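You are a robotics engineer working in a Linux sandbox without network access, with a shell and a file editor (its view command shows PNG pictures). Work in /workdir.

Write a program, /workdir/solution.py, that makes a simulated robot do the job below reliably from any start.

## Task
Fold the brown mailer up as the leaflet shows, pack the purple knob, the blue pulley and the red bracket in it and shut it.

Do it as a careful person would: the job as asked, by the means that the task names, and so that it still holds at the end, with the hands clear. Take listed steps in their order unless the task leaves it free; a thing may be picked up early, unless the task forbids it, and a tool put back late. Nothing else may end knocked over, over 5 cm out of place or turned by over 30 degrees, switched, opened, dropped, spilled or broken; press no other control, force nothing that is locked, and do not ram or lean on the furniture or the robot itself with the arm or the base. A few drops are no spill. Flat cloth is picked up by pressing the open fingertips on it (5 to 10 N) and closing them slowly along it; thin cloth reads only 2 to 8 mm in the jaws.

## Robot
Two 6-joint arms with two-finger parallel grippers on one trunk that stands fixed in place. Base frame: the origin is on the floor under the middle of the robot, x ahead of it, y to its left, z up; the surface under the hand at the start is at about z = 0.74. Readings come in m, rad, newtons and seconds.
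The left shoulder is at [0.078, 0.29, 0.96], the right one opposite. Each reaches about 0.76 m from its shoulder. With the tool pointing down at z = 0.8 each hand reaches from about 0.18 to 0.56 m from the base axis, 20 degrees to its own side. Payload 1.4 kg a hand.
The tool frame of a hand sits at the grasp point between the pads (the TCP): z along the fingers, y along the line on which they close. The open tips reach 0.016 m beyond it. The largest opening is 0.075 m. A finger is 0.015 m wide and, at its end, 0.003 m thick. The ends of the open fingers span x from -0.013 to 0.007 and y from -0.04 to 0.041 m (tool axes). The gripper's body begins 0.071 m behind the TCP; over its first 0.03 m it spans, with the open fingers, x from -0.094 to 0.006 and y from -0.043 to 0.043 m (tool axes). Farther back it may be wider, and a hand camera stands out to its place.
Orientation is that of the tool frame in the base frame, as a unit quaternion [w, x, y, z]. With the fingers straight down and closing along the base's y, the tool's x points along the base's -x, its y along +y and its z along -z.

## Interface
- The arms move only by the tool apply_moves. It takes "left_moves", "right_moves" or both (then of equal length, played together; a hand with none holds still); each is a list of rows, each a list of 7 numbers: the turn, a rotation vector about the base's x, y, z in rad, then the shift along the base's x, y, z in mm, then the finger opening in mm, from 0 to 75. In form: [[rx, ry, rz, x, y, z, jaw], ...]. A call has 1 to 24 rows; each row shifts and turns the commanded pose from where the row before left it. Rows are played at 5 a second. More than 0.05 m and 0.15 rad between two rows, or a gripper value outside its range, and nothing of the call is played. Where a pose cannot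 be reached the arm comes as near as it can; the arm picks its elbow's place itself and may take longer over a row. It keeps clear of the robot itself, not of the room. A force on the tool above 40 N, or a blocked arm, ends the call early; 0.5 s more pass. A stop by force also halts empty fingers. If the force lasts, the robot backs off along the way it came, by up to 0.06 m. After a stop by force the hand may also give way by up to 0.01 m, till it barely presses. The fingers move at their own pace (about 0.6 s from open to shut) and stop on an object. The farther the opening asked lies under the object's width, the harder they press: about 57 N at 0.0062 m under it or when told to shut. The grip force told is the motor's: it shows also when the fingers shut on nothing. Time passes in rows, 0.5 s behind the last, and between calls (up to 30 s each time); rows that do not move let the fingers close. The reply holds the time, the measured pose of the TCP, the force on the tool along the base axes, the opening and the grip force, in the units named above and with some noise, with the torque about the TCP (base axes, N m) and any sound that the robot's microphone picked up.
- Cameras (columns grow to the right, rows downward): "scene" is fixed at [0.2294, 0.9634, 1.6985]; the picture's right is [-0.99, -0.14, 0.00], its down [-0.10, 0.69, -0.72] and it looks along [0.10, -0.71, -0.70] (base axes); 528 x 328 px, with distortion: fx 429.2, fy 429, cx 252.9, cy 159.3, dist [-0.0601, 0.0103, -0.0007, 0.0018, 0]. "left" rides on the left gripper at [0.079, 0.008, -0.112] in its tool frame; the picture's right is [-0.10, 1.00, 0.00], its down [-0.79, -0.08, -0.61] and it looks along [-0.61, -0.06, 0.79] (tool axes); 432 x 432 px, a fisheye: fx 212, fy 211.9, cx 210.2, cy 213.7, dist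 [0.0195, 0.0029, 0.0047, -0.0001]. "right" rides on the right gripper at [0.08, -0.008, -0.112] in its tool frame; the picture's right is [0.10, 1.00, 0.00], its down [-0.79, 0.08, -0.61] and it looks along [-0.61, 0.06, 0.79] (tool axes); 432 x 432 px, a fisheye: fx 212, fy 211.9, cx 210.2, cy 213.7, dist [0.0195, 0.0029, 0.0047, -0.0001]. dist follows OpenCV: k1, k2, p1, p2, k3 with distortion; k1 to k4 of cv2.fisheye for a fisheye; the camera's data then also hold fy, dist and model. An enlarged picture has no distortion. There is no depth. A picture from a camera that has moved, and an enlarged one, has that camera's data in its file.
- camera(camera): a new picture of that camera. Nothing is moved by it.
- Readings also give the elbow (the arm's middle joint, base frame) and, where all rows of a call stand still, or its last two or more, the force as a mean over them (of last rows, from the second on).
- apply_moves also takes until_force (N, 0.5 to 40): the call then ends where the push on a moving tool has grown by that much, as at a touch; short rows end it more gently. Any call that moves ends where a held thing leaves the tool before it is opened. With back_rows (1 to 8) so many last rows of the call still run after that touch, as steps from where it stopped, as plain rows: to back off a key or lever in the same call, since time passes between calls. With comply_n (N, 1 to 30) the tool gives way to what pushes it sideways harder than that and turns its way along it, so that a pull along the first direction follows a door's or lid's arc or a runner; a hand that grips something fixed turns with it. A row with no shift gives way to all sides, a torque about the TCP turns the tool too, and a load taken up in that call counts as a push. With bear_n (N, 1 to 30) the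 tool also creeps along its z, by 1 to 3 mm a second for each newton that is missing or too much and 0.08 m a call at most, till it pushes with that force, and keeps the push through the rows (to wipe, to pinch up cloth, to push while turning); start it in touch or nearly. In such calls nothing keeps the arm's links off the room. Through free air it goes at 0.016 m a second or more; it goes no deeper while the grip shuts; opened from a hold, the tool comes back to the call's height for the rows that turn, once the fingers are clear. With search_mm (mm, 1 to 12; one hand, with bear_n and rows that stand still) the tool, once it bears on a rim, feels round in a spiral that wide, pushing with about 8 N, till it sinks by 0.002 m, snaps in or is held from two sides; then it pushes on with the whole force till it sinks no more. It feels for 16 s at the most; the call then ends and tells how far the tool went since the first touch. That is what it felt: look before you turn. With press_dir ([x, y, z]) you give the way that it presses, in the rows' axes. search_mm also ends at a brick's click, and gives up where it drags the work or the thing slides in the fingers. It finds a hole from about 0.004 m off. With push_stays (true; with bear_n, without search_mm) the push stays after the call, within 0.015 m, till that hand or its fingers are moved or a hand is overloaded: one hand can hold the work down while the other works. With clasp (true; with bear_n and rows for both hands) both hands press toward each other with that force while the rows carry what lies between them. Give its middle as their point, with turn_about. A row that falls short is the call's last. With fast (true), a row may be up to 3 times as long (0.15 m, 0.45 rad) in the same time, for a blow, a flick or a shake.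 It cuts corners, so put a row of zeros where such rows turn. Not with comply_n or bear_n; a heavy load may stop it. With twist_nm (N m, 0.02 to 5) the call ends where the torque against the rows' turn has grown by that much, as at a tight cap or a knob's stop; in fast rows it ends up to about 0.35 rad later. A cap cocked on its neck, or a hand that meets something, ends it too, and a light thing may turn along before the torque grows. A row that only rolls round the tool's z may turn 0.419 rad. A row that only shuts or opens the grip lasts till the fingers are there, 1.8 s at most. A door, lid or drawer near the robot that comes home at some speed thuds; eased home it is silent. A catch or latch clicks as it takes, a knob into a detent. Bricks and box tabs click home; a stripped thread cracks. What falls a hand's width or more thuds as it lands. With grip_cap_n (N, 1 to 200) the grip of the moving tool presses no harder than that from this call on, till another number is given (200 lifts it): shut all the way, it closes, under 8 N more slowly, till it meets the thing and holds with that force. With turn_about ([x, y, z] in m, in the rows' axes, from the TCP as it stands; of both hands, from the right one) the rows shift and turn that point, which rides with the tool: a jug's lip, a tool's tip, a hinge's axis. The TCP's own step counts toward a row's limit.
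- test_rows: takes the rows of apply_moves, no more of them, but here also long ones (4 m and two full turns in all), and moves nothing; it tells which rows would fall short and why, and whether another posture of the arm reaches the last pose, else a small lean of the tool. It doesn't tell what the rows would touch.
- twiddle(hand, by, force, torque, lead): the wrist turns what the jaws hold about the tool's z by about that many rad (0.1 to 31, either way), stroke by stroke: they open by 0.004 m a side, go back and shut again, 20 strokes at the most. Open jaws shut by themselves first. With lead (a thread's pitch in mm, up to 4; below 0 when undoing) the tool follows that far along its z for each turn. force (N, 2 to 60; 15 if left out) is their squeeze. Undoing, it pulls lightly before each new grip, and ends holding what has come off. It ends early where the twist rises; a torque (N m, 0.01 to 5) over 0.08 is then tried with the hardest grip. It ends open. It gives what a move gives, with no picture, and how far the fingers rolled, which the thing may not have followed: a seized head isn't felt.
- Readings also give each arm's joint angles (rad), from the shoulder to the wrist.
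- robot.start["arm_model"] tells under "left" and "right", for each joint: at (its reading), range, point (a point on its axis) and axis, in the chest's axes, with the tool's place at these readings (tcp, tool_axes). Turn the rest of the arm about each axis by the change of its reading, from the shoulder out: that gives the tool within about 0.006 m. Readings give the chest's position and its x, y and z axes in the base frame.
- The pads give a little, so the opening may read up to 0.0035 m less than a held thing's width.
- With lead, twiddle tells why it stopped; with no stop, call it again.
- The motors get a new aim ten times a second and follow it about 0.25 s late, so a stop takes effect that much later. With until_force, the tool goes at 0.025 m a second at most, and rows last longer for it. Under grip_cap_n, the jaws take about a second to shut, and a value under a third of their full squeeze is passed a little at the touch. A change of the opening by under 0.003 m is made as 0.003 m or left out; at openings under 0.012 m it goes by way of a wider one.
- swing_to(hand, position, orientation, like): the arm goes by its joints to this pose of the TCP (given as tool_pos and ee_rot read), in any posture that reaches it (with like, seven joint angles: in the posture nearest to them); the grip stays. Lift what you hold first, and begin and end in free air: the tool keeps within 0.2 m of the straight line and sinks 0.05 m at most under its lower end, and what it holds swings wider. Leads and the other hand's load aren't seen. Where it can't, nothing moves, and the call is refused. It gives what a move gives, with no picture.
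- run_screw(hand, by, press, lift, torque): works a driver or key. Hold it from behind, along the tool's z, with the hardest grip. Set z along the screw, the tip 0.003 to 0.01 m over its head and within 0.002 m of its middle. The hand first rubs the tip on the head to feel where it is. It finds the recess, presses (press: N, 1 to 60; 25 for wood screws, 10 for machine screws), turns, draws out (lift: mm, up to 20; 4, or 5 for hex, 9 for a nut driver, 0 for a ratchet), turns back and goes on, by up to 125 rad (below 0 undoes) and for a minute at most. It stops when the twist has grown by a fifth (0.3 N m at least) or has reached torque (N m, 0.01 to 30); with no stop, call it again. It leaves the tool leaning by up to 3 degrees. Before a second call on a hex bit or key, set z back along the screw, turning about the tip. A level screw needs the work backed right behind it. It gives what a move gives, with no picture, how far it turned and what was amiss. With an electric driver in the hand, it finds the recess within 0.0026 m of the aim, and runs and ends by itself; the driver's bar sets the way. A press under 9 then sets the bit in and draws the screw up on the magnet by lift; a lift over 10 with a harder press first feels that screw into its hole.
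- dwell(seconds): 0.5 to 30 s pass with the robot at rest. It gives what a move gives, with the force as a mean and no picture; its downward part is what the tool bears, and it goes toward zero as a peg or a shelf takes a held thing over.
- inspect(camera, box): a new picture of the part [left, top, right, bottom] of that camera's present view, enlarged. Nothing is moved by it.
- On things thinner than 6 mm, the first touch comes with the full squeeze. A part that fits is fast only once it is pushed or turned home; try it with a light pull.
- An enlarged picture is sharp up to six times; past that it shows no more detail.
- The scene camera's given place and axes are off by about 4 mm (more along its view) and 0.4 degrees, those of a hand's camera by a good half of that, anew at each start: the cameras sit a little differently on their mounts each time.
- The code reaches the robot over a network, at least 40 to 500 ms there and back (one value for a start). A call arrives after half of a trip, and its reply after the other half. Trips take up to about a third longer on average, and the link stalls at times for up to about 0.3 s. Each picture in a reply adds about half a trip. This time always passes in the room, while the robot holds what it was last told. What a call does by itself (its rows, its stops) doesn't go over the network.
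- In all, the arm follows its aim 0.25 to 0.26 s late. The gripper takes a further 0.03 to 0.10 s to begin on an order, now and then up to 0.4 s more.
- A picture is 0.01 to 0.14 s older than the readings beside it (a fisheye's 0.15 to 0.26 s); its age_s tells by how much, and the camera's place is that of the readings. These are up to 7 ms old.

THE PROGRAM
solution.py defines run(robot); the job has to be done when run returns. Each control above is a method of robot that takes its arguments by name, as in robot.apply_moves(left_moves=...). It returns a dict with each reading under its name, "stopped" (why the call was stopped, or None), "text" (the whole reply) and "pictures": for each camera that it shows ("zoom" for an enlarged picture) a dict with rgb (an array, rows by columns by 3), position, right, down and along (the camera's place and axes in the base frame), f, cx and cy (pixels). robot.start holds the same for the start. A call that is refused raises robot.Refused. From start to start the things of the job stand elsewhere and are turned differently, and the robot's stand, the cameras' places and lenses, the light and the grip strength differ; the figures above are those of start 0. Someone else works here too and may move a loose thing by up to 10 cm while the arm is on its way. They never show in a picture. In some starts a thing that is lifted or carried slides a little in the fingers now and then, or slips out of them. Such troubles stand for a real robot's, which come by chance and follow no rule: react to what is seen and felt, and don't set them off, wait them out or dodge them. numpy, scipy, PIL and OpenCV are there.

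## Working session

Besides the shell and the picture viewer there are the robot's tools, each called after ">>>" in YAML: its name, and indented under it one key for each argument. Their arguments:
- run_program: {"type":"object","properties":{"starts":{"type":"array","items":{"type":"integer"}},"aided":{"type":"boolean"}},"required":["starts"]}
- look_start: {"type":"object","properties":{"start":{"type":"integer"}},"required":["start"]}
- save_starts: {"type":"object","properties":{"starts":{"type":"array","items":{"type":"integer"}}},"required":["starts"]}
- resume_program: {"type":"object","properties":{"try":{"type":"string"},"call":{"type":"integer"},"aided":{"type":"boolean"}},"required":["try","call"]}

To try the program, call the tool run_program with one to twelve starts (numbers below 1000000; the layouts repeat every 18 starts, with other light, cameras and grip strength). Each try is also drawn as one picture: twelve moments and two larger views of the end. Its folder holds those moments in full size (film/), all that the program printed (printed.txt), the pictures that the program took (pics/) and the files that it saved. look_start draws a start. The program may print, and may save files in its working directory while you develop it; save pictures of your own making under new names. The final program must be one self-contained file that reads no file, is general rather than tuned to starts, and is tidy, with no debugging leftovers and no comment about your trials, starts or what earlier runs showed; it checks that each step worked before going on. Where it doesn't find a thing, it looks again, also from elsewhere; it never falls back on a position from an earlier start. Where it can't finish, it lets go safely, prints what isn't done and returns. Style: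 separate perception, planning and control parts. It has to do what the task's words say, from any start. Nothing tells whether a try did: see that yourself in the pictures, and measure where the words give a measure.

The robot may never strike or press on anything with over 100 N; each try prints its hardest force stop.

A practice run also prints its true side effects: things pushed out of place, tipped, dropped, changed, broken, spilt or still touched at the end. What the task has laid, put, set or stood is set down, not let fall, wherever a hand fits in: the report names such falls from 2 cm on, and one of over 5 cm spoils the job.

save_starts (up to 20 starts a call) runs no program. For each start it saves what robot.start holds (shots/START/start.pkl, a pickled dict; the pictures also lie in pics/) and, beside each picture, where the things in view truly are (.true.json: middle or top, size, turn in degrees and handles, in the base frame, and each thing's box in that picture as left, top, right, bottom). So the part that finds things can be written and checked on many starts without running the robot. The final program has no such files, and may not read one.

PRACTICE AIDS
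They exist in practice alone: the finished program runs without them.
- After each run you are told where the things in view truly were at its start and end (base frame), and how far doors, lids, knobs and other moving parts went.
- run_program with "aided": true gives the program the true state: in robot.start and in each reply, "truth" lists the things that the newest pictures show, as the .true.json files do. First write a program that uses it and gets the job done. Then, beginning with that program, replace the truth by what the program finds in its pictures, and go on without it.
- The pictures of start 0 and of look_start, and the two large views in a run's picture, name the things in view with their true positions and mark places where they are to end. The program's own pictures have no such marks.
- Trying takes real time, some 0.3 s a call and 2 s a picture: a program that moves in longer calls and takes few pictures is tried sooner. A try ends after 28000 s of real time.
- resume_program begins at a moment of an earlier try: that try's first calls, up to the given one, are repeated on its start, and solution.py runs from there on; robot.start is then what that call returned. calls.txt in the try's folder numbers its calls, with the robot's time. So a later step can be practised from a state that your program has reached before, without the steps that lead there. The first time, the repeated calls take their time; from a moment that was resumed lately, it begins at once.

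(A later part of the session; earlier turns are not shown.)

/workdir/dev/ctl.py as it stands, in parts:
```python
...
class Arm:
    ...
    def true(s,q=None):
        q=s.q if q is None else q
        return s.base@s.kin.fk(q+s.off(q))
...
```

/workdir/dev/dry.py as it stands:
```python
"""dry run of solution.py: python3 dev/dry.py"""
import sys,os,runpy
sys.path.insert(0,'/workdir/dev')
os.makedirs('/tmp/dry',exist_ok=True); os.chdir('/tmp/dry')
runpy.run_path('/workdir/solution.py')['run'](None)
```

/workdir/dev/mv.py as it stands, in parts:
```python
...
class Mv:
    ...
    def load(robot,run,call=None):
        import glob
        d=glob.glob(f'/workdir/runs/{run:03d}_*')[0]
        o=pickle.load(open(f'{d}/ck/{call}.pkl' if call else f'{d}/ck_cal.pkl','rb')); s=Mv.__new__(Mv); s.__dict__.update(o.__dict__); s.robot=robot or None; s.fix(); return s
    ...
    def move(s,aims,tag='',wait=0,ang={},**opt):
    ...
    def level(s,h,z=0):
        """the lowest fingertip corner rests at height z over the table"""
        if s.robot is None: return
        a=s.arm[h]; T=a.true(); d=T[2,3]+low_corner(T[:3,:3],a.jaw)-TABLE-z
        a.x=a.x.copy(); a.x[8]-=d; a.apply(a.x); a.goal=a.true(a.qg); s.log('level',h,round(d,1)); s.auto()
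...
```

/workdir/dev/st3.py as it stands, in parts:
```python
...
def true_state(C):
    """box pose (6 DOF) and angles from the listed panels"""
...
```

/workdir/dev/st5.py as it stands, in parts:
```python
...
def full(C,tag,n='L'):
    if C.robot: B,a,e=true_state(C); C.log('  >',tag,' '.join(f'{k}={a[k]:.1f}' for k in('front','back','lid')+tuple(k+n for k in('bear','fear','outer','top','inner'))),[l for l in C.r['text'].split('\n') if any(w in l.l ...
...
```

```bash
cd /workdir; cat dev/steps.py dev/st3.py; cat dev/st4.py | head -40; cat runs/052*/log.txt | tail -30
```

```text
from mv import *
cosd=lambda a:np.cos(np.radians(a)); sind=lambda a:np.sin(np.radians(a))
def at(C,h,**fixed):
    return lambda p,**kw:aim(C.B,SIDE[h],p,**{**fixed,**kw})
def hold(C,h,u,v,force=15,above=25,**kw):
    f=at(C,h,**kw)
    return [f((u,v,above))],[f((u,v,THICK),step=10),f((u,v,THICK),push=(0,0,-force))]
def local_err(C,h): return C.B[:3,:3].T@C.err(h)*[1,SIDE[h],1]
def truth_angles(C): return {k:C.truth['brown mailer '+v]['now'] for k,v in TRUE.items() if 'brown mailer '+v in C.truth}
def pry(C,h,hinge,out,R,rise=36,N=8,others=({},{}),yaw=0,finger=1,extra=(0,0),above=80,jaw=46):
    """lift the free edge that lies R beyond the hinge point in direction out"""
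    o=np.array(out,float); f=at(C,h,yaw=yaw,lean=8*o+extra,jaw=jaw,finger=finger); H=np.array(hinge,float)
    P=lambda x,z:(*(H+o*x),z); push=lambda a,b:(*(-a*o),-b)
    C.move({h:[f(P(R+6,above)),f(P(R+6,15))],**others[0]})
    C.move({h:[f(P(R+6,0),step=8),f(P(R+6,0),push=push(0,6))],**others[1]},'touch'); C.level(h); C.locate()
    C.move({h:[f(P(R+2,0),push=push(2,6)),f(P(R-1,0),push=push(4,6)),f(P(R-1,0),push=push(6,5)),f(P(R-1,0),push=push(N,3))]},'edge')
    C.move({h:[f(P(R-1,2),push=push(N,0))]+[f(P((R-1)*cosd(a),2+R*sind(a)),push=push(N,0),step=4) for a in np.linspace(0,rise,5)[1:]]},'carry')
    return f,P
def back_wall(C,h='left',fore=-18):
    o=OTHER[h]
    up,down=hold(C,o,165,10,force=18,yaw=0,lean=(-18,22),jaw=0)
    C.touch=('wingL','lid','back','tuck','bearL')
    f,P=pry(C,h,(197,87),(0,1),49,36,8,({o:up},{o:down}),extra=(fore,0),above=60)
    C.move({h:[f(P(46,32)),f(P(60,30))]},'off')
    back_over(C,h,fore)
def back_over(C,h='left',fore=-18):
    o=OTHER[h]; C.touch=('wingL','lid','back','tuck','bearL')
    off,_=hold(C,o,165,10,force=18,yaw=0,lean=(-18,22),jaw=0); up,down=hold(C,o,-35,15,yaw=-70,lean=(-10,30),jaw=20)
    w=at(C,h,lean=(-5,48)); w0=at(C,h,lean=(fore+4,48))
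    C.move({h:[w0((185,152,30)),w0((185,144,3),step=8)],o:off+up+down},'ready')
    C.move({h:[w0((185,110,3),step=6)]},'wedge')
    arc=lambda a,r,v,**kw:w((61.5+r*cosd(a),v,r*sind(a)),step=10,**kw)
    C.move({h:[w0((179,98,21),step=8),arc(25,110,88)]},'a25')
    C.move({h:[arc(40,90,80),arc(55,72,78)]},'a55')
    C.move({h:[arc(70,60,76),arc(85,52,76)]},'a85')
    C.move({h:[arc(100,50,76),arc(115,50,76)]},'a115'); C.shot('a115',o)
    C.move({h:[arc(128,50,76),arc(140,50,76)]},'a140'); C.shot('a140',h)
    C.dwell(4)
    C.move({h:[arc(110,50,76),arc(80,55,76),arc(50,70,80),w((110,170,60))]},'free')
MIR=np.diag([1,-1,1,1.])
def local(C,h,T): return C.B@(T if h=='left' else MIR@T@MIR)
def held(C,h,panel,G,jaw=0):
    return lambda step=10,push=(0,0,0),**ang:Aim(local(C,h,panel_poses(ang)[panel]@G),jaw,C.B[:3,:3]@(np.array(push,float)*[1,SIDE[h],1]),step)
def back_pinch(C,h='left',fore=-14,phi=35):
    o=OTHER[h]; C.touch=('wingL','lid','back','tuck','bearL')
    off,_=hold(C,o,165,10,force=18,yaw=0,lean=(-18,22),jaw=0); up,down=hold(C,o,0,-25,20,yaw=-20,lean=(-15,25),jaw=0)
    R=rx(-90)@ry(fore)@DOWN; G=pose(R,np.array([197,87+22,THICK/2])-R@[-1.5,0,TIP])
    T=panel_poses(dict(wingL=phi))['wingL']@G
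    def fork(v,z,J=30,step=8): return Aim(local(C,h,pose(T[:3,:3],np.array([197,v,z])-T[:3,:3]@[-1.5,J/2,TIP])),J,np.zeros(3),step)
    g=held(C,h,'wingL',G)
    C.move({h:[fork(150,30,step=30),fork(142,6)],o:off+up+down},'ready')
    C.move({h:[fork(120,7),g(wingL=phi,step=5)._replace(jaw=8),g(wingL=phi)]},'pinch',wait=3)
    for th,la in ((20,0),(45,-5),(70,-25),(95,-50),(120,-75),(135,-90),(150,-105)):
        C.move({h:[g(wingL=phi,back=th,lid=la)]},f'th{th}')
    C.shot('over',o); C.dwell(3)
    C.move({h:[g(wingL=phi,back=th,lid=la) for th,la in((130,-85),(110,-68),(88,-50))]},'back')
    T=g(wingL=phi,back=88,lid=-50); C.move({h:[T._replace(jaw=25),T._replace(jaw=25),T._replace(jaw=25,T=T.T@pose(None,[0,0,-45]))]},'free'); C.shot('free',h)
def wing_grip(C,h,th,phi,fore,lid=0,B=None,push=(0,0,0),step=12,jaw=0,lift=0):
    R=rx(-90)@ry(fore)@DOWN; G=pose(R,np.array([197,120,THICK/2])-R@[-3,0,TIP-11])
    T=pose(None,[0,0,lift])@panel_poses(dict(back=th,lid=lid,wingL=phi))['wingL']@G; B=C.B if B is None else B
    return Aim(B@(T if h=='left' else MIR@T@MIR),jaw,B[:3,:3]@(np.array(push,float)*[1,SIDE[h],1]),step)
def back2(C,h='left',goal=pose(None,[410,0,TABLE])):
    o=OTHER[h]; C.touch=('wingL','lid','back','tuck','bearL')
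    off,_=hold(C,o,165,10,force=18,yaw=0,lean=(-18,22),jaw=0); fl=lambda:hold(C,o,-25,-10,20,yaw=-20,lean=(-15,25),jaw=0); up,down=fl()
    g=lambda *a,**k:wing_grip(C,h,*a,**k); T=g(0,35,-14).T
    def fork(v,z,J=30,step=8):
        R=(inv(C.B)@T)[:3,:3]; R=R if h=='left' else MIR[:3,:3]@R@MIR[:3,:3]
        return Aim(local(C,h,pose(R,np.array([200,v,z])-R@[-1.5,J/2,TIP])),J,np.zeros(3),step)
    C.move({h:[fork(150,30,step=30),fork(142,6)],o:off+up+down},'ready')
    C.move({h:[fork(120,7),g(0,35,-14,step=5,jaw=8),g(0,35,-14)]},'pinch',wait=3)
    C.move({h:[g(20,35,-14),g(45,30,-5)]},'45')
    C.move({h:[g(60,25,10)]},'60',wait=2)
    C.move({h:[g(75,18,18)]},'75',wait=2)
    C.move({h:[g(90,10,22)]},'90',wait=2)
    C.move({h:[g(96,10,22)]},'96',wait=2)
    C.move({h:[g(90,10,22)]},'90',wait=2)
    C.move({h:[g(70,15,18)]},'70',wait=2)
    C.move({h:[g(55,18,15)]},'55',wait=2)
    C.move({o:up},'off')
    C.move({h:[g(55,18,15,B=goal,lift=3),g(55,18,15,B=goal)]},'moved'); C.B=goal; C.shot('moved',o)
    if C.robot: C.status('goal',h)
    C.locate(); up,down=fl()
    C.move({o:up+down},'hold')
    C.move({h:[g(75,12,25),g(95,4,40,push=(0,0,-4)),g(115,0,48,push=(0,0,-10))]},'115')
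    C.move({o:up+[at(C,o,yaw=-20,lean=(-10,30))((-60,150,110))]},'off')
    C.move({h:[g(130,-3,48,lid=-3,push=(0,0,-10))]},'130')
    C.move({h:[g(146,-5,48,lid=-5,push=(0,0,-10))]},'146'); C.shot('over',o); C.dwell(4,'held')
    C.move({h:[g(125,0,48,push=(0,0,-6)),g(105,0,48,push=(0,0,-2)),g(87,0,48)]},'87')
    T=g(87,0,48,jaw=25); C.move({h:[T,T,T._replace(T=T.T@pose(None,[0,0,-45]))]},'free'); C.shot('free',h)
def front_wall(C,h='left'):
    o=OTHER[h]; C.touch=('front','floor','fearL','fearR')
    far=at(C,o,yaw=-60,lean=(-10,30))((-30,130,110)); f0=at(C,h,yaw=-60,lean=(-8,0),jaw=36)
    C.move({h:[f0((-20,190,140)),f0((-125,110,100))],o:[far]},"ready")
    pry2(C,h,(-61.5,-21),(-1,0),58.5,38,10,holder(C,o,32,30,yaw=-90,lean=(-5,36)),yaw=-90,finger=-1,jaw=24,extra=(0,24),above=70,force=24,tilt=15)
    H=holder(C,o,22,65,yaw=-90,lean=(-10,36)); shift=[holder(C,o,32,30,yaw=-90,lean=(-5,36))(15),H(15),H(THICK,step=10),H(THICK,push=(0,0,-24))]
    def g(a,push=3,lean=12):
        d=np.array([-cosd(a),sind(a)]); n=np.array([sind(a),cosd(a)]); pad=np.array([-sind(lean),cosd(lean)])
        tip=58.5*d-1.4*n-15*pad if a<90-lean else 43.5*d-1.4*n
        return at(C,h,yaw=-90,lean=(-lean,22),jaw=36,finger=-1,step=8)((-61.5+tip[0],68,1.4+tip[1]),push=(push*n[0],0,push*n[1]))
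    s=at(C,h,yaw=-90,lean=(-12,22),jaw=36,finger=-1)
    C.move({h:[s((-130,68,34)),s((-128,68,4),step=10)],o:shift},'seat')
    C.move({h:[s((-116,68,4),step=5),g(30),g(42)]},'42')
    C.move({h:[g(a) for a in(54,66,78,90)]},'90')
    C.move({h:[g(a,4) for a in(105,120,135,150)]},'150'); C.shot('over',o); C.dwell(4,'held')
    C.move({h:[g(a,0) for a in(130,110,90,80)]+[s((-68,68,75))]},'free'); C.shot('free',h)

def pry2(C,h,hinge,out,R,rise,N,holder,yaw=0,finger=1,extra=(0,0),above=80,jaw=46,force=22,up=30,tilt=8):
    """holder: function(z,push,step) in the other hand's frame"""
    g=OTHER[h]; o=np.array(out,float); f=at(C,h,yaw=yaw,lean=tilt*o+extra,jaw=jaw,finger=finger); H=np.array(hinge,float)
    P=lambda x,z:(*(H+o*x),z); push=lambda a,b:(*(-a*o),-b); back=lambda a:holder(THICK,push=(a*o[0],-a*o[1],-force))
    C.move({h:[f(P(R+7,above)),f(P(R+7,15))],g:[holder(max(above,up)),holder(up)]})
    C.move({h:[f(P(R+7,0),step=8),f(P(R+7,0),push=push(0,6))],g:[holder(THICK,step=10),back(0)]},'touch'); C.level(h)
    C.move({h:[f(P(R+2,0),push=push(2,6)),f(P(R-1,0),push=push(4,6)),f(P(R-1,0),push=push(6,5)),f(P(R-1,0),push=push(N,3))],g:[back(0),back(1),back(2.5),back(N/2)]},'edge')
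    C.move({h:[f(P(R-1,2),push=push(N,0))]+[f(P((R-1)*cosd(a),2+R*sind(a)),push=push(N,0),step=4) for a in np.linspace(0,rise,5)[1:]]},'carry')
    e=R*cosd(rise),R*sind(rise)
    C.move({h:[f(P(e[0]+6,e[1])),f(P(R+10,e[1]))],g:[back(0)]},'off')
    return f,P
def holder(C,h,u,v,**kw):
    f=at(C,h,**kw); return lambda z,**k:f((u,v,z),**k)
def front2(C,h='left',N=10,V=19,top=152):
    o=OTHER[h]; C.touch=('front','floor','fearL','fearR'); v=30
    H=lambda z,back=None,**k:at(C,o,yaw=-92,lean=(-11,41))((25,24,z),push=(0,0,0) if back is None else (-back,0,-V),**k)
    f=lambda u,z,push=(0,0,0),t=15,s=18,step=30:at(C,h,yaw=-90,finger=-1,jaw=24,lean=(-t,s))((u,v,z),push=push,step=step)
    far=at(C,o,yaw=-70,lean=(-10,35))((-10,100,110)); f0=at(C,h,yaw=-60,lean=(-8,10),jaw=24)
    C.move({h:[f0((-20,190,140)),f0((-125,110,100)),f(-127,70),f(-127,15)],o:[far,far,far,H(75),H(25)]},'ready')
    C.move({h:[f(-127,0,step=8),f(-127,0,(0,0,-6))],o:[H(THICK,step=10),H(THICK,0)]},'touch'); C.level(h)
    C.move({h:[f(-122,0,(2,0,-6)),f(-119,0,(4,0,-6)),f(-119,0,(6,0,-5)),f(-119,0,(N,0,-3))],o:[H(THICK,b) for b in(0,1,3,N*0.6)]},'edge')
    def g(a):
        r=np.interp(a,[25,50,80],[57.5,51,44]); lag=np.interp(a,[25,50,80],[0,7,0]); n=np.array([sind(a),0,cosd(a)]); M=0.0042*(0.45*a+6)/0.044
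        w=np.interp(a,[25,55],[1,0]); push=w*np.array([N,0,0])+(1-w)*M*n; b=a-lag
        return f(-61.5-r*cosd(b)-(1-w)*1.4*n[0],2+r*sind(b),push,t=np.interp(a,[90,145],[15,32]),s=np.interp(a,[25,110],[18,42]),step=5 if a<50 else 9),H(THICK,0.6*push[0])
    def go(angles,tag):
        P=[g(a) for a in angles]; C.ang['front']=angles[-1]; C.move({h:[p[0] for p in P],o:[p[1] for p in P]},tag)
    go([0,4,8,12,16,20,25],'25'); go([29,33,37,41,45,50,58],'58'); go([66,74,82,90],'90'); go([100,110,120],'120'); go([128,136,144,top],'over')
    C.shot('over',o); C.dwell(5,'held'); go([140,125,110],'110')
    C.ang['front']=80; C.move({h:[f(-66,46,s=35),f(-71,50,s=30),f(-71,80,s=30)],o:[H(THICK,0),H(THICK,0),H(THICK,0),H(30)]},'free'); C.shot('free',h)
class Wing:
    """poses of a hand that pinches the lid's wing"""
    def __init__(s,C,h,u=182): s.C,s.h,s.u,s.dv=C,h,u,0
    def T(s,th,phi,fore,pitch=0,lift=0,lid=0):
        R=rx(-90)@ry(fore)@DOWN; G=pose(R,np.array([s.u,120,THICK/2])-R@[-3,0,TIP-11])
        return pose(None,[0,s.dv,lift])@about([-61.5,0,THICK/2],[0,-1,0],np.radians(pitch))@panel_poses(dict(back=th,wingL=phi,lid=lid))['wingL']@G
    def __call__(s,th,phi,fore,pitch=0,lift=0,lid=0,B=None,push=(0,0,0),step=14,jaw=0):
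        B=s.C.B if B is None else B; T=s.T(th,phi,fore,pitch,lift,lid)
        return Aim(B@(T if s.h=='left' else MIR@T@MIR),jaw,B[:3,:3]@(np.array(push,float)*[1,SIDE[s.h],1]),step)
    def refit(s,th,phi,fore):
        g=lambda T:app(T,[-3,0,TIP-11]); p=g(inv(s.C.B)@s.C.arm[s.h].true())*[1,SIDE[s.h],1]; n=g(s.T(th,phi,fore)); rad=lambda p:np.hypot(p[0]-61.5,p[2]-1.4)
        s.u+=np.clip(rad(p)-rad(n),-6,6); s.dv+=p[1]-n[1]; s.C.log('refit',round(s.u,1),round(s.dv,1),np.round(p-n))
def back3(C,h='left',goal=pose(None,[400,0,TABLE])):
    o=OTHER[h]; C.touch=('wingL','lid','back','tuck','bearL'); g=Wing(C,h)
    off,_=hold(C,o,165,10,force=18,yaw=0,lean=(-18,22),jaw=0); fl=lambda:hold(C,o,-25,0,20,yaw=-20,lean=(-15,25),jaw=0); up,down=fl()
    def fork(v,z,J=30,step=8):
        R=g.T(0,35,-14)[:3,:3]; return Aim(local(C,h,pose(R,np.array([g.u+3,v,z])-R@[-1.5,J/2,TIP])),J,np.zeros(3),step)
    C.move({h:[fork(150,30,step=30),fork(142,6)],o:off+up+down},'ready')
    C.move({h:[fork(120,7),g(0,35,-14,step=5,jaw=8),g(0,35,-14)]},'pinch',wait=3)
    C.move({h:[g(20,35,-14),g(45,30,-5),g(60,25,10),g(75,18,18),g(98,10,22)]},'98',wait=3)
    C.move({h:[g(75,15,18),g(55,18,15)]},'55'); C.ang['back']=55
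    C.move({o:up},'off')
    C.move({h:[g(55,18,15,B=goal,lift=3),g(55,18,15,B=goal)]},'moved'); C.B=goal
    C.locate(); g.refit(55,18,15)
    up,down=hold(C,o,-88,0,18,above=30,yaw=-30,lean=(-15,25),jaw=0)
    C.move({o:up+down},'hold')
    C.move({h:[g(50,18,15,10),g(45,15,18,25),g(42,12,22,40),g(42,10,24,52)]},'pitch',wait=6); C.snap('pitch',at=(0,0,100),half=80)
    C.move({o:[up[0],hold(C,o,-110,60,above=70,yaw=-30,lean=(-15,25))[0][0]]},'off')
    C.move({h:[g(45,12,22,40),g(48,15,18,25),g(50,18,15,10),g(52,18,15)]},'down')
    C.locate(); g.refit(52,18,15); up,down=fl(); C.ang['front']=22
    C.move({o:[hold(C,o,-25,0,above=60,yaw=-20,lean=(-15,25))[0][0]]+up+down},'hold')
    C.move({h:[g(75,12,25),g(94,4,38,push=(0,0,-3))]},'94'); C.ang['back']=94
    C.move({h:[g(96,4,39,push=(0,0,-6))],o:up+[at(C,o,yaw=-20,lean=(-15,25))((-85,0,75)),at(C,o,yaw=-20,lean=(-10,30))((-90,190,110))]},'off')
    for th,l in ((108,-2),(122,-5),(137,-8),(150,-10)): C.move({h:[g(th,0,44,lid=l,push=(0,0,-6))]},str(th)); C.ang['back']=th
    C.shot('over',o); C.dwell(6,'held')
    C.move({h:[g(125,0,44,lid=-5,push=(0,0,-4)),g(105,0,44,lid=-4,push=(0,0,-2)),g(90,0,44,lid=-3)]},'87'); C.ang['back']=87
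    T=g(90,0,44,lid=-3,jaw=30); C.move({h:[T,T,T._replace(T=T.T@pose(None,[0,0,-70]))]},'free'); C.shot('free',h)
from st2 import *
from scipy.optimize import least_squares
PIV={'front':(-61.5,0),'back':(61.5,0),'lid':(119,0),'tuck':(238.6,0)}
for n,s_ in (('L',1),('R',-1)): PIV.update({'bear'+n:(91,95*s_),'fear'+n:(-91.3,95*s_),'outer'+n:(0,98.3*s_),'top'+n:(0,156.4*s_),'inner'+n:(0,163*s_),'wing'+n:(177,87*s_)})
def true_state(C):
    """box pose (6 DOF) and angles from the listed panels"""
    T={k:C.truth['brown mailer '+v] for k,v in TRUE.items() if 'brown mailer '+v in C.fresh}
    A={**{k:C.truth['brown mailer '+v]['now'] for k,v in TRUE.items() if 'brown mailer '+v in C.truth}}; free=[k for k in ('front','back','lid') if k not in T]
    m=C.truth['brown mailer']; B0=truth_box([m])
    def un(x): return B0@pose(rotv(x[3:6]/200),x[:3]),{**A,**{k:A.get(k,0)+x[6+i] for i,k in enumerate(free)}}
    def res(x):
        B,a=un(x); PT=panel_poses(a); r=[app(B,[0,0,1.4])-1000*np.array(m['centre'])] if 'brown mailer' in C.fresh else []
        for k,t in T.items():
            F=B@PT[k]; r.append(app(F,[*PIV[k],1.4])-1000*np.array(t['pivot'])); r.append(60*(F[:3,:3]@[*PANELS[k][2],0]-t['axis']))
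        return np.r_[np.ravel(r),x[6:]*0.02,x[:6]*0.002]
    o=least_squares(res,np.zeros(6+len(free))); B,a=un(o.x)
    return B,a,np.sqrt(np.mean(o.fun**2))
def flat(B): return pose(rz(np.degrees(np.arctan2(-B[0,1],B[1,1]))),[B[0,3],B[1,3],TABLE])
def pitched(a,u): return about([u,0,THICK/2],[0,1,0],np.radians(a))
def mir(h,T): return T if h=='left' else MIR@T@MIR
def vecm(h,B,v): return B[:3,:3]@(np.array(v,float)*[1,SIDE[h],1])
class Front:
    """a hand that pinches the front wall; G is the tool in the wall's flat coordinates as the left hand sees it"""
    def __init__(s,C,h,v=48,side=15,depth=28):
        s.C,s.h=C,h; R=ry(-90)@rx(-side)@rz(-90)@DOWN; s.G=pose(R,np.array([-120+depth,v,THICK/2])-R@[-1.5,0,TIP])
    def __call__(s,a=90,B=None,push=(0,0,0),jaw=0,step=14,back=0,extra=0):
        B=s.C.B if B is None else B; T=panel_poses(dict(front=a))['front']@s.G
        T=about(app(T,[0,0,TIP]),[0,1,0],np.radians(extra))@T@pose(None,[0,0,-back])
        return Aim(B@mir(s.h,T),jaw,vecm(s.h,s.C.B,push),step)
    def refit(s,B,a):
        G=inv(panel_poses(dict(front=a))['front'])@mir(s.h,inv(B)@s.C.arm[s.h].true()); D=inv(s.G)@G
        s.C.log('front grip',np.round(app(G,[-1.5,0,TIP]),1),np.round(np.degrees(vec(D[:3,:3])),1)); s.G=G
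def back_over(C,g,h='left',fore=30):
    o=OTHER[h]; fl=at(C,o,yaw=-30,lean=(-22,25)); C.touch=('wingL','lid'); C.ang=dict(back=55,wingL=18)
    C.move({o:[fl((-30,0,30)),fl((-30,0,THICK),step=10),fl((-30,0,THICK),push=(0,0,-20))]},'hold')
    C.move({h:[g(75,12,25),g(94,4,fore,push=(0,0,-3))]},'94',ang=dict(back=94,wingL=4))
    C.move({h:[g(96,4,fore,push=(0,0,-6))],o:[fl((-30,0,THICK)),fl((-42,0,20)),fl((-85,0,45)),at(C,o,yaw=-40,lean=(-15,30))((-110,190,110))]},'off')
    for th,l in ((122,-5),(152,-10)): C.move({h:[g(th-14,0,fore,lid=l+2,push=(0,0,-6)),g(th,0,fore,lid=l,push=(0,0,-6))]},str(th),ang=dict(back=th,lid=l,wingL=0))
    C.dwell(6,'held')
    C.move({h:[g(125,0,fore,lid=-5,push=(0,0,-4)),g(105,0,fore,lid=-4,push=(0,0,-2)),g(84,2,fore,lid=-2)]},'84',ang=dict(back=84,lid=-2))
def front_tilt(C,g,h='left',fore=30,lift=120,air=pose(rz(18),[385,10,TABLE])):
    C.locate(); g.refit(89,2,fore); C.touch=('wingL','lid'); C.ang=dict(back=80)
    C.move({h:[g(76,5,fore,lift=20),g(68,7,fore,lift=50),g(60,8,fore,lift=lift,B=air,step=20)]},'tilt',ang=dict(back=68,lid=0,tilt=14,lift=lift),wait=2); C.B=air
def front_pinch(C,g,h='left',fore=30,t=50,lift=120,goal=pose(None,[395,-20,TABLE])):
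    o=OTHER[h]; f=Front(C,o,56,22); C.touch=('wingL','lid','front'); air=C.B
    B,A=(air@pose(None,[0,0,lift])@pitched(14,61.5),{}) if C.robot is None else true_state(C)[:2]
    tilt=np.degrees(np.arcsin(-B[2,0])); level=B@inv(pitched(tilt,61.5)); C.B=flat(level); C.log('air',tilt,inv(air)@level)
    E=app(inv(C.B)@B@panel_poses(A)['front'],[-120,SIDE[o]*56,1.4]); R=ry(-t)@rx(-22)@rz(-90)@DOWN
    k=lambda du,dz,step=30:Aim(C.B@about([0,SIDE[o]*56,E[2]],[1,0,0],np.arcsin(B[2,1]))@mir(o,pose(R,np.array([E[0]+du,56,E[2]+dz])-R@[-1.5,0,TIP])),46,np.zeros(3),step)
    C.move({o:[k(-25,25)]},'pre'); C.shot('air',o); C.move({o:[k(-16,2),k(28,0,step=10)]},'fork'); C.shot('fork',o)
    T=f(90-t-26,level@pitched(26,61.5))
    C.move({o:[T._replace(T=lerp(k(28,0).T,T.T,0.7),jaw=40),T._replace(jaw=12),T]},'pinch',wait=3,ang=dict(tilt=26,front=14,back=80))
    if C.robot: B,A,e=true_state(C); f.refit(B,A['front'])
    D=inv(air@pose(None,[0,0,lift]))@level; L=[];F=[]
    for w in np.linspace(0,1,15)[1:]:
        Bw=lerp(air,goal,np.interp(w,[.3,.9],[0,1])); z=lift*np.interp(w,[.3,1],[1,0]); th=np.interp(w,[0,1],[60,80])
        L.append(g(th,np.interp(w,[0,1],[8,3]),fore,lift=z,B=Bw,step=40)); F.append(f(np.interp(w,[0,.3,.8],[14,50,90]),Bw@pose(None,[0,0,z])@lerp(D,np.eye(4),min(1,w*1.5))@pitched((80-th)*26/20,61.5),step=40))
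    C.move({h:L,o:F},'down',ang=dict(front=90,tilt=0,lift=0)); C.B=goal
    C.move({o:[F[-1]._replace(push=np.array([0,0,-8.]))]},'press')
    T=L[-1]._replace(jaw=30,step=20); C.move({h:[T,T,T._replace(T=T.T@pose(None,[0,0,-60]))]},'free')
    if C.robot: B,A,e=true_state(C); f.refit(B,A['front'])
    C.move({o:[f(90),f(90,push=(0,0,-12))]},'placed'); C.shot('placed',h); C.locate()
    return f

def back_crease(C,g,h='left',fore=30,top=156):
    o=OTHER[h]; C.touch=('wingL','lid','back'); C.ang=dict(back=96,wingL=4); p=at(C,o,yaw=-40,lean=(0,20))
    C.move({h:[g(110,2,fore,lid=-2,push=(0,0,-6)),g(124,0,fore,lid=-4,push=(0,0,-6)),g(138,0,fore,lid=-6,push=(0,0,-6))],o:[p((-40,240,120)),p((45,220,90))]},'138',ang=dict(back=132,lid=0,wingL=0))
    def k(a,F,dz=0): return p((61.5-47*cosd(180-a)+1.4*sind(a),40,1.4+47*sind(a)+1.4+dz),push=(0,0,-F),step=30 if dz else 8)
    C.move({o:[p((36,130,65)),k(134,0,18),k(136,3)]},'land')
    C.move({o:[k(143,6),k(150,8),k(top,9)],h:[g(143,-1,fore,lid=-8,push=(0,0,-4)),g(148,-3,fore,lid=-10,push=(0,0,-4)),g(152,-5,fore,lid=-10,push=(0,0,-4))]},'crease',ang=dict(back=top,lid=-10))
    C.dwell(9,'held')
    C.move({o:[k(146,0),k(140,0,25),p((36,130,70)),p((30,230,100))],h:[g(142,0,fore,lid=-6,push=(0,0,-5))]},'off',ang=dict(back=136,lid=0))
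    C.move({h:[g(125,0,fore,lid=-4,push=(0,0,-4)),g(105,0,fore,lid=-3,push=(0,0,-2)),g(90,2,fore,lid=-1)],o:[at(C,o,yaw=-40,lean=(-15,25))((-110,190,160))]},'90',ang=dict(back=90,lid=-1))
from st3 import *
from body import FINGER
def _edges():
    z=np.arange(16,-41,-2.); zs=[16,8,0,-10,-20,-30,-41][::-1]; b=np.interp(z,zs,[-7,-15,-23,-32,-42,-52,-70][::-1]); t=np.interp(z,zs,[2.5,4,5.5,9,13,18,22][::-1])
    return np.array([(x,y,zz) for zz,bb,tt in zip(z,b,t) for x in np.linspace(bb,5,6) for y in (0,tt)])
EDGES=_edges()
def inside(P,poly):
    a=poly; d=np.roll(poly,-1,0)-a; w=P[:,None,:2]-a
    return (((w[...,1]<0)!=(w[...,1]<d[:,1]))&(w[...,0]<d[:,0]*w[...,1]/np.where(d[:,1]==0,1e-9,d[:,1]))).sum(1)%2==1
def against(panel,ang,spot,R,jaw=0,finger=0,gap=0):
    """tool pose (box frame, left-hand view) whose finger touches the panel's underside, the tip over `spot`"""
    F=panel_poses(ang)[panel]; T=pose(R,app(F,[*spot,0])-R@[-1.5,finger*jaw/2,TIP]); f=EDGES+[0,jaw/2,0]
    P=app(inv(F)@T,np.concatenate([f*[1,s,1] for s in ((finger,) if finger else (1,-1))])); d=P[inside(P,PANELS[panel][3]),2].max()
    return pose(None,-(d+gap)*F[:3,2])@T
def A_(C,h,T,jaw=0,push=(0,0,0),step=14): return Aim(C.B@mir(h,T),jaw,vecm(h,C.B,push),step)
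def table(keys,x):
    K=np.array(keys,float); return [np.interp(x,K[:,0],K[:,i]) for i in range(1,K.shape[1])]
def sync(C,f=None):
    if C.robot is None: return
    B,A,e=true_state(C); C.B=flat(B); C.ang={**C.ang,'front':A['front'],'back':A['back']}
    if f: f.refit(B,A['front'])
def side_ang(C,h,**kw): return {(k+('L' if h=='left' else 'R') if k not in('front','back','lid','tuck') else k):v for k,v in kw.items()}
def ears(C,h,top=152):
    W=dict(front=C.ang['front'],back=C.ang['back']); S=lambda **k:side_ang(C,h,**k); p=at(C,h)
    def e(name,a,F=1.5,step=14):
        keys=[(0,0,-6,14),(45,0,-10,16),(90,0,-18,22),(155,0,-14,22)] if name=='fear' else [(0,0,0,46),(45,0,-18,44),(70,-20,-24,44),(100,-75,-20,39),(155,-85,-20,36)]
        y,lu,lv=table(keys,a); ang=dict(W,**{name+'L':a}); T=against(name+'L',ang,(-61.5-28 if name=='fear' else 61.5+21,95+42),attitude(y,(lu,lv)))
        return A_(C,h,T,0,F*panel_poses(ang)[name+'L'][:3,2],step)
    up=lambda A,d,step=30:A._replace(T=pose(None,vecm(h,C.B,d))@A.T,push=np.zeros(3),step=step)
    C.touch=tuple(S(fear=0)); s=e('fear',-18,0)
    C.move({h:[p((-20,215,110),lean=(-15,35)),up(s,(0,10,55)),s]},'f0')
    C.move({h:[e('fear',a) for a in(0,20,40,60,80,100)]},'f100',ang=S(fear=100))
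    C.move({h:[e('fear',a) for a in(118,135,top)]},'fover',ang=S(fear=top),wait=10)
    s=e('fear',95,0); C.move({h:[e('fear',125,0),s,up(s,(0,12,45))]},'foff',ang=S(fear=85))
    C.touch=tuple(S(bear=0)); s=e('bear',-20,0)
    C.move({h:[p((0,175,70),lean=(-5,40)),up(s,(0,45,10)),s]},'b0')
    C.move({h:[e('bear',a) for a in(0,20,40,60,80,100)]},'b100',ang=S(bear=100))
    C.move({h:[e('bear',a) for a in(118,135,top)]},'bover',ang=S(bear=top),wait=10)
    s=e('bear',95,0); C.move({h:[e('bear',125,0),s,up(s,(-10,30,35))]},'boff',ang=S(bear=85))
def flap(C,h,f,wall=86,u=-22,lift=50):
[185 t303] bover r:e(4,-1,0) F(-1,-0,0) back=88 bearR=158 box(-2,0,-1) 
[187 t305] boff r:e(4,-2,-1) F(-1,1,-1) bearR=86 box(-2,0,-1) 
[187 t305]   > ears front=87.1 back=87.9 lid=0.6 bearR=86.5 fearR=85.8 outerR=0.0 topR=0.0 innerR=0.0 []
[188 t309] tilt r:e(7,-3,12) F(-2,-2,9) l:e(-1,1,0) F(1,-1,1) w8.7  box(-1,2,-1) tilt7
[188 t309]   > tilt front=87.1 back=88.0 lid=0.5 bearR=86.5 fearR=85.8 outerR=0.0 topR=0.0 innerR=0.0 []
[189 t311] under r:e(0,1,-2) F(2,-1,-2)  box(-1,2,-1) tilt7
[189 t311]   > under front=87.1 back=88.0 lid=0.5 bearR=86.5 fearR=85.8 outerR=0.0 topR=0.0 innerR=0.0 []
[191 t313] down r:e(-0,0,-7) F(2,-2,-3) l:e(-4,2,-3) F(-3,2,9) w8.7 outerR=17 topR=8 innerR=7 box(1,3,0) tilt1
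[191 t313]   > down front=87.2 back=88.1 lid=0.5 bearR=86.5 fearR=85.8 outerR=17.2 topR=7.9 innerR=7.0 []
[193 t316] up r:e(-1,-1,-3) F(3,-1,-0) bearR=89 fearR=89 outerR=82 box(1,3,0) 
[193 t316]   > up front=87.2 back=88.1 lid=0.6 bearR=88.8 fearR=88.7 outerR=82.0 topR=7.0 innerR=6.1 []
[195 t319] t90 r:e(0,-1,-8) F(-3,-1,2) outerR=90 topR=89 innerR=11 box(1,3,0) 
[195 t319]   > t90 front=87.2 back=88.1 lid=0.6 bearR=89.8 fearR=89.8 outerR=90.3 topR=89.2 innerR=11.3 []
[197 t321] i32 r:e(2,-4,-2) F(-2,-0,3) outerR=88 topR=99 innerR=30 box(1,3,0) 
[197 t321]   > i32 front=87.2 back=88.2 lid=0.6 bearR=89.4 fearR=89.4 outerR=88.2 topR=98.6 innerR=29.9 []
[199 t323] i62 r:e(5,2,3) F(-1,-1,2) innerR=53 box(1,3,0) 
[199 t323]   > i62 front=87.2 back=88.3 lid=0.5 bearR=89.4 fearR=89.4 outerR=88.7 topR=98.2 innerR=52.6 []
[201 t325] !! stopped in row 4 (right hand): the held thing left the tool; the commanded pose is now the measured one {'stopped in row 4 (right hand)': 'the held thing left the tool; the commanded pose is now the measured one'}
[201 t325] i76 r:e(0,0,0) F(-0,0,0) topR=89 innerR=75 box(1,4,0) 
[201 t325]   > i76 front=87.2 back=88.2 lid=0.4 bearR=89.5 fearR=89.4 outerR=88.9 topR=88.7 innerR=75.3 []
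[202 t328] shut r:e(5,7,8) F(-0,-1,6) r(2,-1,0) w14.6 outerR=90 topR=74 innerR=97 box(1,4,0) 
[202 t328]   > shut front=87.2 back=87.9 lid=0.7 bearR=89.8 fearR=89.8 outerR=90.3 topR=73.5 innerR=97.2 []
[203 t330] open r:e(6,5,7) F(-1,-0,2) outerR=88 topR=78 innerR=84 box(1,4,0) 
[203 t330]   > open front=87.2 back=88.0 lid=0.8 bearR=89.4 fearR=89.4 outerR=88.5 topR=78.4 innerR=84.3 []
[204 t334] pre r:e(0,-0,-1) F(-2,-1,-0) bearR=86 fearR=86 outerR=51 topR=55 innerR=50 box(-1,2,0) 
[204 t334]   > pre front=87.2 back=88.1 lid=0.6 bearR=86.5 fearR=85.8 outerR=50.7 topR=54.6 innerR=49.6 []
[206 t337] press r:e(-2,-2,-2) F(-4,-1,19) outerR=48 topR=60 innerR=60 box(-1,2,0) 
[206 t337]   > press front=87.2 back=88.2 lid=0.6 bearR=86.7 fearR=87.4 outerR=47.5 topR=60.3 innerR=60.5 []
[207 t339] off r:e(-1,-2,-1) F(-1,-1,-3) topR=55 innerR=50 box(-1,2,0) 
[207 t339]   > off front=87.2 back=88.2 lid=0.5 bearR=86.5 fearR=85.9 outerR=47.5 topR=54.6 innerR=49.6 []
```

```bash
cd /workdir; python3 - <<'E'
import sys; sys.path.insert(0,'dev')
from st5 import *
for run,cs,h in ((52,(197,199,201,202,203),'right'),(51,range(150,172),'left')):
  for c in cs:
    try: C=Mv.load(None,run,c)
    except Exception as e: continue
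    B,a,e=true_state(C); n=h[0].upper(); T=mir(h,inv(B)@C.arm[h].true()); w=1000*C.r[h+'_grip_width']
    print(run,c,'F',C.r[h+'_grip_force'],'w',round(w,1),'in',np.round(app(T,[0,-w/2,16]),1),'out',np.round(app(T,[0,w/2,16]),1),[round(a[k+n],1) for k in('outer','top','inner')])
E
grep -v '>' runs/051*/log.txt | tail -22; grep -v '>' runs/050*/log.txt | tail -22
```

```text
52 197 F 1.2 w 46.5 in [-21.7  60.7  37.9] out [-20.4 106.6  31. ] [88.2, 98.6, 29.9]
52 199 F 0.6 w 30.1 in [-19.3  70.7  26.1] out [-19.2 100.8  25.7] [88.7, 98.2, 52.6]
52 201 F 3.1 w 20.1 in [-19.1  80.1  24.7] out [-19.2 100.2  24.2] [88.9, 88.7, 75.3]
52 202 F 42.5 w 14.6 in [-18.9  84.8  25.1] out [-19.   99.4  24.6] [90.3, 73.5, 97.2]
52 203 F 0.7 w 29.8 in [-18.6  78.8  24.4] out [-18.9 108.6  23.6] [88.5, 78.4, 84.3]
51 159 F 42.3 w 0.0 in [-8.  95.3 80.8] out [-8.  95.3 80.8] [89.7, 73.9, 105.1]
51 160 F 42.3 w 0.0 in [-8.  95.3 80.8] out [-8.  95.3 80.8] [89.7, 73.9, 105.1]
51 161 F 41.8 w 0.0 in [-6.3 96.6 64.3] out [-6.3 96.6 64.3] [89.7, 74.4, 104.7]
51 162 F 41.8 w 0.0 in [-6.3 96.6 64.3] out [-6.3 96.6 64.3] [89.7, 74.4, 104.6]
51 163 F 42.3 w 0.0 in [-7.2 96.3 63.1] out [-7.2 96.3 63.1] [89.7, 75.1, 103.9]
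51 164 F 42.3 w 0.0 in [-7.2 96.3 63.1] out [-7.2 96.3 63.1] [89.7, 75.3, 103.8]
51 165 F 42.3 w 0.0 in [-8.1 95.9 62. ] out [-8.1 95.9 62. ] [89.6, 77.1, 102.1]
51 166 F 42.3 w 0.0 in [-8.1 95.9 62. ] out [-8.1 95.9 62. ] [89.6, 77.3, 101.8]
51 167 F 42.4 w 0.0 in [-9.8 95.9 60.2] out [-9.8 95.9 60.2] [89.6, 80.4, 98.8]
51 168 F 42.2 w 0.0 in [-9.6 95.9 60.1] out [-9.6 95.9 60.1] [89.6, 81.6, 98.1]
51 169 F 42.1 w 0.0 in [-9.7 95.9 60.1] out [-9.7 95.9 60.1] [89.6, 83.0, 97.3]
51 170 F 42.1 w 0.0 in [-9.7 95.8 60.1] out [-9.7 95.8 60.1] [89.6, 83.0, 97.3]
51 171 F 42.0 w 0.0 in [-8.8 96.8 83.2] out [-8.8 96.8 83.2] [89.5, 82.7, 96.6]
[159 t252] pre l:e(-1,1,-0) F(-1,2,0) r:e(2,-3,-2) F(-2,-1,0) front=83 back=84 topL=74 innerL=105 box(-1,0,1) 
[161 t254] land l:e(-4,2,2) F(-1,-0,7)  box(-1,0,1) 
[163 t256] F8 l:e(-5,2,1) F(-0,-1,10)  box(-1,0,1) 
[165 t258] F13 l:e(-5,1,-0) F(-1,0,12) topL=77 innerL=102 box(-1,0,1) 
[167 t260] !!  {'heard': 'click, click'}
[167 t260] F19 l:e(-7,1,-2) F(-0,1,19) front=86 back=87 topL=80 innerL=99 box(-1,0,1) 
[171 t273] off l:e(-1,2,-3) F(-0,1,-2) topL=83 innerL=97 box(-1,0,1) 
[144 t232] pre l:e(2,-1,2) F(1,-1,8) w9.0 r:e(3,-1,-2) F(-2,-3,0) topL=68 innerL=112 box(-0,0,-0) 
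[146 t234] front r:e(3,-1,-1) F(-3,-0,0) front=88 box(4,1,3) 
[148 t236] down14 l:e(1,-0,0) F(1,-1,13) w9.3  box(5,1,3) 
[150 t238] down20 l:e(-1,0,-2) F(1,-1,17) w9.3 topL=72 innerL=108 box(5,1,3) 
[152 t241] cap20 l:e(-1,-0,-2) F(1,-1,18) w9.0  box(5,1,3) 
[154 t243] roll-8 l:e(2,4,-1) F(2,-4,11) r(2,-1,1) w9.9  box(8,4,4) tilt3
[156 t245] roll8 l:e(4,-2,-1) F(1,6,12) r(-3,0,3) w10.2 topL=77 innerL=103 box(10,2,4) 
[158 t247] open l:e(-7,6,-7) F(1,-1,-1) front=83 back=84 topL=74 innerL=105 box(17,12,8) 
```

```bash
cd /workdir
cat > solution.py <<'E'
import sys; sys.path.insert(0,'/workdir/dev')
from st5 import *
def run(robot):
    C=Mv.load(robot,52,199); h,o='right','left'; n='R'
    p=at(C,h,lean=(-24,0))
    def go(aims,tag,**kw):
        C.move(aims,tag,**kw); full(C,tag,n)
        if robot:
            B,a,e=true_state(C); T=mir(h,inv(B)@C.arm[h].true()); w=1000*C.r[h+'_grip_width']; C.log('   in',np.round(app(T,[0,-w/2,16]),1),'out',np.round(app(T,[0,w/2,16]),1),C.r[h+'_grip_force'])
    go({h:[p((-22,99.7-17,22),jaw=34),p((-22,99.7-17,3),jaw=34,step=6),p((-22,99.7-17,3),jaw=34,push=(0,0,-6))]},'low',wait=2)
    go({h:[p((-22,99.7-17,5),jaw=34),p((-22,99.7-12,5),jaw=20),p((-22,95,5),jaw=0)]},'shut',wait=4)
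    go({h:[p((-22,95,5),jaw=0)]},'shut',wait=2)
    if robot and C.r[h+'_grip_width']>0.0105: return
    go({h:[p((-22,95,5),jaw=30),p((-22,95,5),jaw=30),p((-28,95,70),jaw=30)]},'open')
    p=at(C,h,yaw=-70,lean=(-18,0))
    go({h:[p((-10,93,80))]},'pre')
    go({h:[p((-5,93,62),step=6),p((-5,93,61),push=(0,0,-19))]},'press',wait=5)
    go({h:[p((-5,93,62)),p((-10,93,85))]},'off')
E
Q=1 python3 dev/dry.py
```

```text
low n8 [31, 38, 110, 17, 98, 26]
shut n7 [29, 37, 111, 16, 97, 24]
shut n3 [29, 37, 111, 16, 97, 24]
open n6 [29, 27, 109, 28, 97, 24]
pre n12 [34, 33, 98, 40, 96, -40]
press n13 [34, 36, 98, 37, 96, -41]
off n5 [34, 32, 97, 41, 96, -40]
```

>>> resume_program:
  try: "052_start13"
  call: 199
  aided: true

```text
start 13: the program ran to its end; ended at 342 s after 14 calls; force stops 0; side effects: mailer left side is still touched; mailer left inner is still touched; picture: runs/053_start13/film.png
truly, at the start (base frame, m): brown mailer middle [0.369, -0.002, 0.741], turned -97.0 degrees; purple knob middle [0.638, 0.151, 0.75], turned -125.0 degrees; brown mailer inside top [0.373, -0.003, 0.743], turned -97.0 degrees; blue pulley middle [0.572, -0.274, 0.75], turned 41.0 degrees; red bracket middle [0.464, -0.272, 0.75], turned 70.0 degrees; brown mailer left front ear middle [0.296, 0.13, 0.741], turned to -0.0 degrees (shut 90.0, open 0.0); brown mailer front wall middle [0.28, 0.009, 0.741], turned to 0.0 degrees (shut 90.0, open 0.0); bearing plate middle [0.37, -0.47, 0.744], turned -90.0 degrees; brown mailer left outer wall middle [0.385, 0.124, 0.741], turned to 0.0 degrees (shut 90.0, open 0.0); brown mailer left wall top middle [0.389, 0.157, 0.741], turned to 0.0 degrees (shut 90.0, open 0.0); brown mailer left inner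 wall middle [0.393, 0.188, 0.741], turned to 0.0 degrees (shut 90.0, open 0.0); spacer tube middle [0.456, -0.502, 0.763], turned -90.0 degrees; spacer tube middle [0.456, -0.45, 0.763], turned -90.0 degrees; brown mailer left back ear middle [0.473, 0.108, 0.741], turned to 0.0 degrees (shut 90.0, open 0.0); brown mailer right front ear middle [0.266, -0.113, 0.741], turned to -0.0 degrees (shut 90.0, open 0.0); brown mailer back wall middle [0.459, -0.013, 0.741], turned to -0.0 degrees (shut 90.0, open 0.0)
truly, at the end (base frame, m): brown mailer middle [0.414, -0.002, 0.741], turned -83.0 degrees; purple knob middle [0.638, 0.151, 0.75], turned -125.0 degrees; brown mailer inside top [0.418, -0.002, 0.743], turned -83.0 degrees; blue pulley middle [0.572, -0.274, 0.75], turned 41.0 degrees; red bracket middle [0.436, -0.288, 0.75], turned 92.0 degrees; brown mailer left inner wall middle [0.403, 0.089, 0.772], turned to 97.7 degrees (shut 90.0, open 0.0); brown mailer left outer wall middle [0.402, 0.095, 0.771], turned to 90.3 degrees (shut 90.0, open 0.0); brown mailer left wall top middle [0.402, 0.091, 0.8], turned to 82.8 degrees (shut 90.0, open 0.0); brown mailer right wall top middle [0.425, -0.097, 0.8], turned to 82.8 degrees (shut 90.0, open 0.0); brown mailer right inner wall middle [0.425, -0.093, 0.772], turned to 96.4 degrees (shut 90.0, open 0.0); brown mailer right outer wall middle [0.425, -0.1, 0.771], turned to 89.5 degrees (shut 90.0, open 0.0); brown mailer right lid wing middle [0.489, -0.102, 0.861], turned to 1.4 degrees (shut 90.0, open 0.0); brown mailer front wall middle [0.352, -0.01, 0.77], turned to 88.7 degrees (shut 90.0, open 0.0); brown mailer left lid wing middle [0.46, 0.112, 0.861], turned to 10.0 degrees (shut 90.0, open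 0.0); brown mailer back wall middle [0.475, 0.005, 0.771], turned to 88.7 degrees (shut 90.0, open 0.0); brown mailer lid middle [0.477, 0.005, 0.859], turned to 0.5 degrees (shut 90.0, open 0.0)
truly, parts that move: brown mailer left front ear turns from 90 (shut) to 0 (open) degrees: -0 at the start, -0 to -0 on the way, -0 at the end; brown mailer front wall turns from 90 (shut) to 0 (open) degrees: 0 at the start, 0 to 88.7 on the way, 88.7 at the end; brown mailer left outer wall turns from 90 (shut) to 0 (open) degrees: 0 at the start, 0 to 90.3 on the way, 90.3 at the end; brown mailer left wall top turns from 90 (shut) to 0 (open) degrees: 0 at the start, 0 to 82.9 on the way, 82.8 at the end; brown mailer left inner wall turns from 90 (shut) to 0 (open) degrees: 0 at the start, 0 to 97.9 on the way, 97.7 at the end; brown mailer left back ear turns from 90 (shut) to 0 (open) degrees: 0 at the start, 0 to 0 on the way, 0 at the end; brown mailer right front ear turns from 90 (shut) to 0 (open) degrees: -0 at the start, -0 to 155.6 on the way, 89.5 at the end; brown mailer back wall turns from 90 (shut) to 0 (open) degrees: -0 at the start, -0 to 88.7 on the way, 88.7 at the end
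```

```bash
cd /workdir; R=$(ls -d runs/*|tail -1); cat $R/log.txt
```

```text
[201 t326] low r:e(7,1,0) F(-0,0,8) innerR=58 box(1,3,0) 
[201 t326]   > low front=87.2 back=88.1 lid=0.7 bearR=89.5 fearR=89.4 outerR=88.9 topR=98.1 innerR=57.5 []
[201 t326]    in [-17.1  67.7   5.3] out [-17.2 101.8   4.8] 0.0
[203 t328] shut r:e(7,4,-1) F(2,2,-1) w8.4 outerR=90 topR=71 innerR=109 box(-0,4,0) 
[203 t328]   > shut front=87.2 back=87.6 lid=0.4 bearR=89.6 fearR=89.6 outerR=89.9 topR=71.1 innerR=109.1 []
[203 t328]    in [-16.5  92.1   5.8] out [-16.4 100.5   5.7] 55.1
[205 t330] shut r:e(7,4,-1) F(2,2,0) w8.4  box(-0,4,0) 
[205 t330]   > shut front=87.2 back=87.6 lid=0.4 bearR=89.6 fearR=89.6 outerR=89.9 topR=71.1 innerR=109.0 []
[205 t330]    in [-16.5  92.1   5.8] out [-16.4 100.5   5.7] 55.0
[207 t332] open r:e(4,-3,-2) F(-1,-0,-1) topR=77 innerR=102 box(-0,5,0) 
[207 t332]   > open front=87.2 back=87.5 lid=0.5 bearR=89.5 fearR=89.5 outerR=89.6 topR=77.1 innerR=102.0 []
[207 t332]    in [-24.7  88.5  69.5] out [-24.7 118.   69.4] 0.1
[209 t336] pre r:e(3,-1,-3) F(-2,-1,-0)  box(-0,5,0) 
[209 t336]   > pre front=87.2 back=87.5 lid=0.5 bearR=89.5 fearR=89.5 outerR=89.6 topR=77.9 innerR=101.3 []
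[209 t336]    in [ -7.3 100.4  78.2] out [ -7.3 100.4  78.2] 42.7
[211 t340] !!  {'heard': 'click, click'}
[211 t340] press r:e(-0,-2,-1) F(-3,-1,20) front=89 topR=83 innerR=96 box(-0,5,0) 
[211 t340]   > press front=88.6 back=88.7 lid=0.1 bearR=89.6 fearR=89.6 outerR=89.9 topR=82.8 innerR=96.4 ['heard: click, click']
[211 t340]    in [ -5.5 101.3  60.8] out [ -5.5 101.3  60.8] 42.3
[213 t342] off r:e(2,-1,-2) F(-3,-2,-1)  box(-0,5,0) 
[213 t342]   > off front=88.7 back=88.4 lid=0.7 bearR=89.5 fearR=89.5 outerR=89.5 topR=82.8 innerR=96.4 []
[213 t342]    in [ -8.2 100.1  83.9] out [ -8.2 100.1  83.9] 42.1
```

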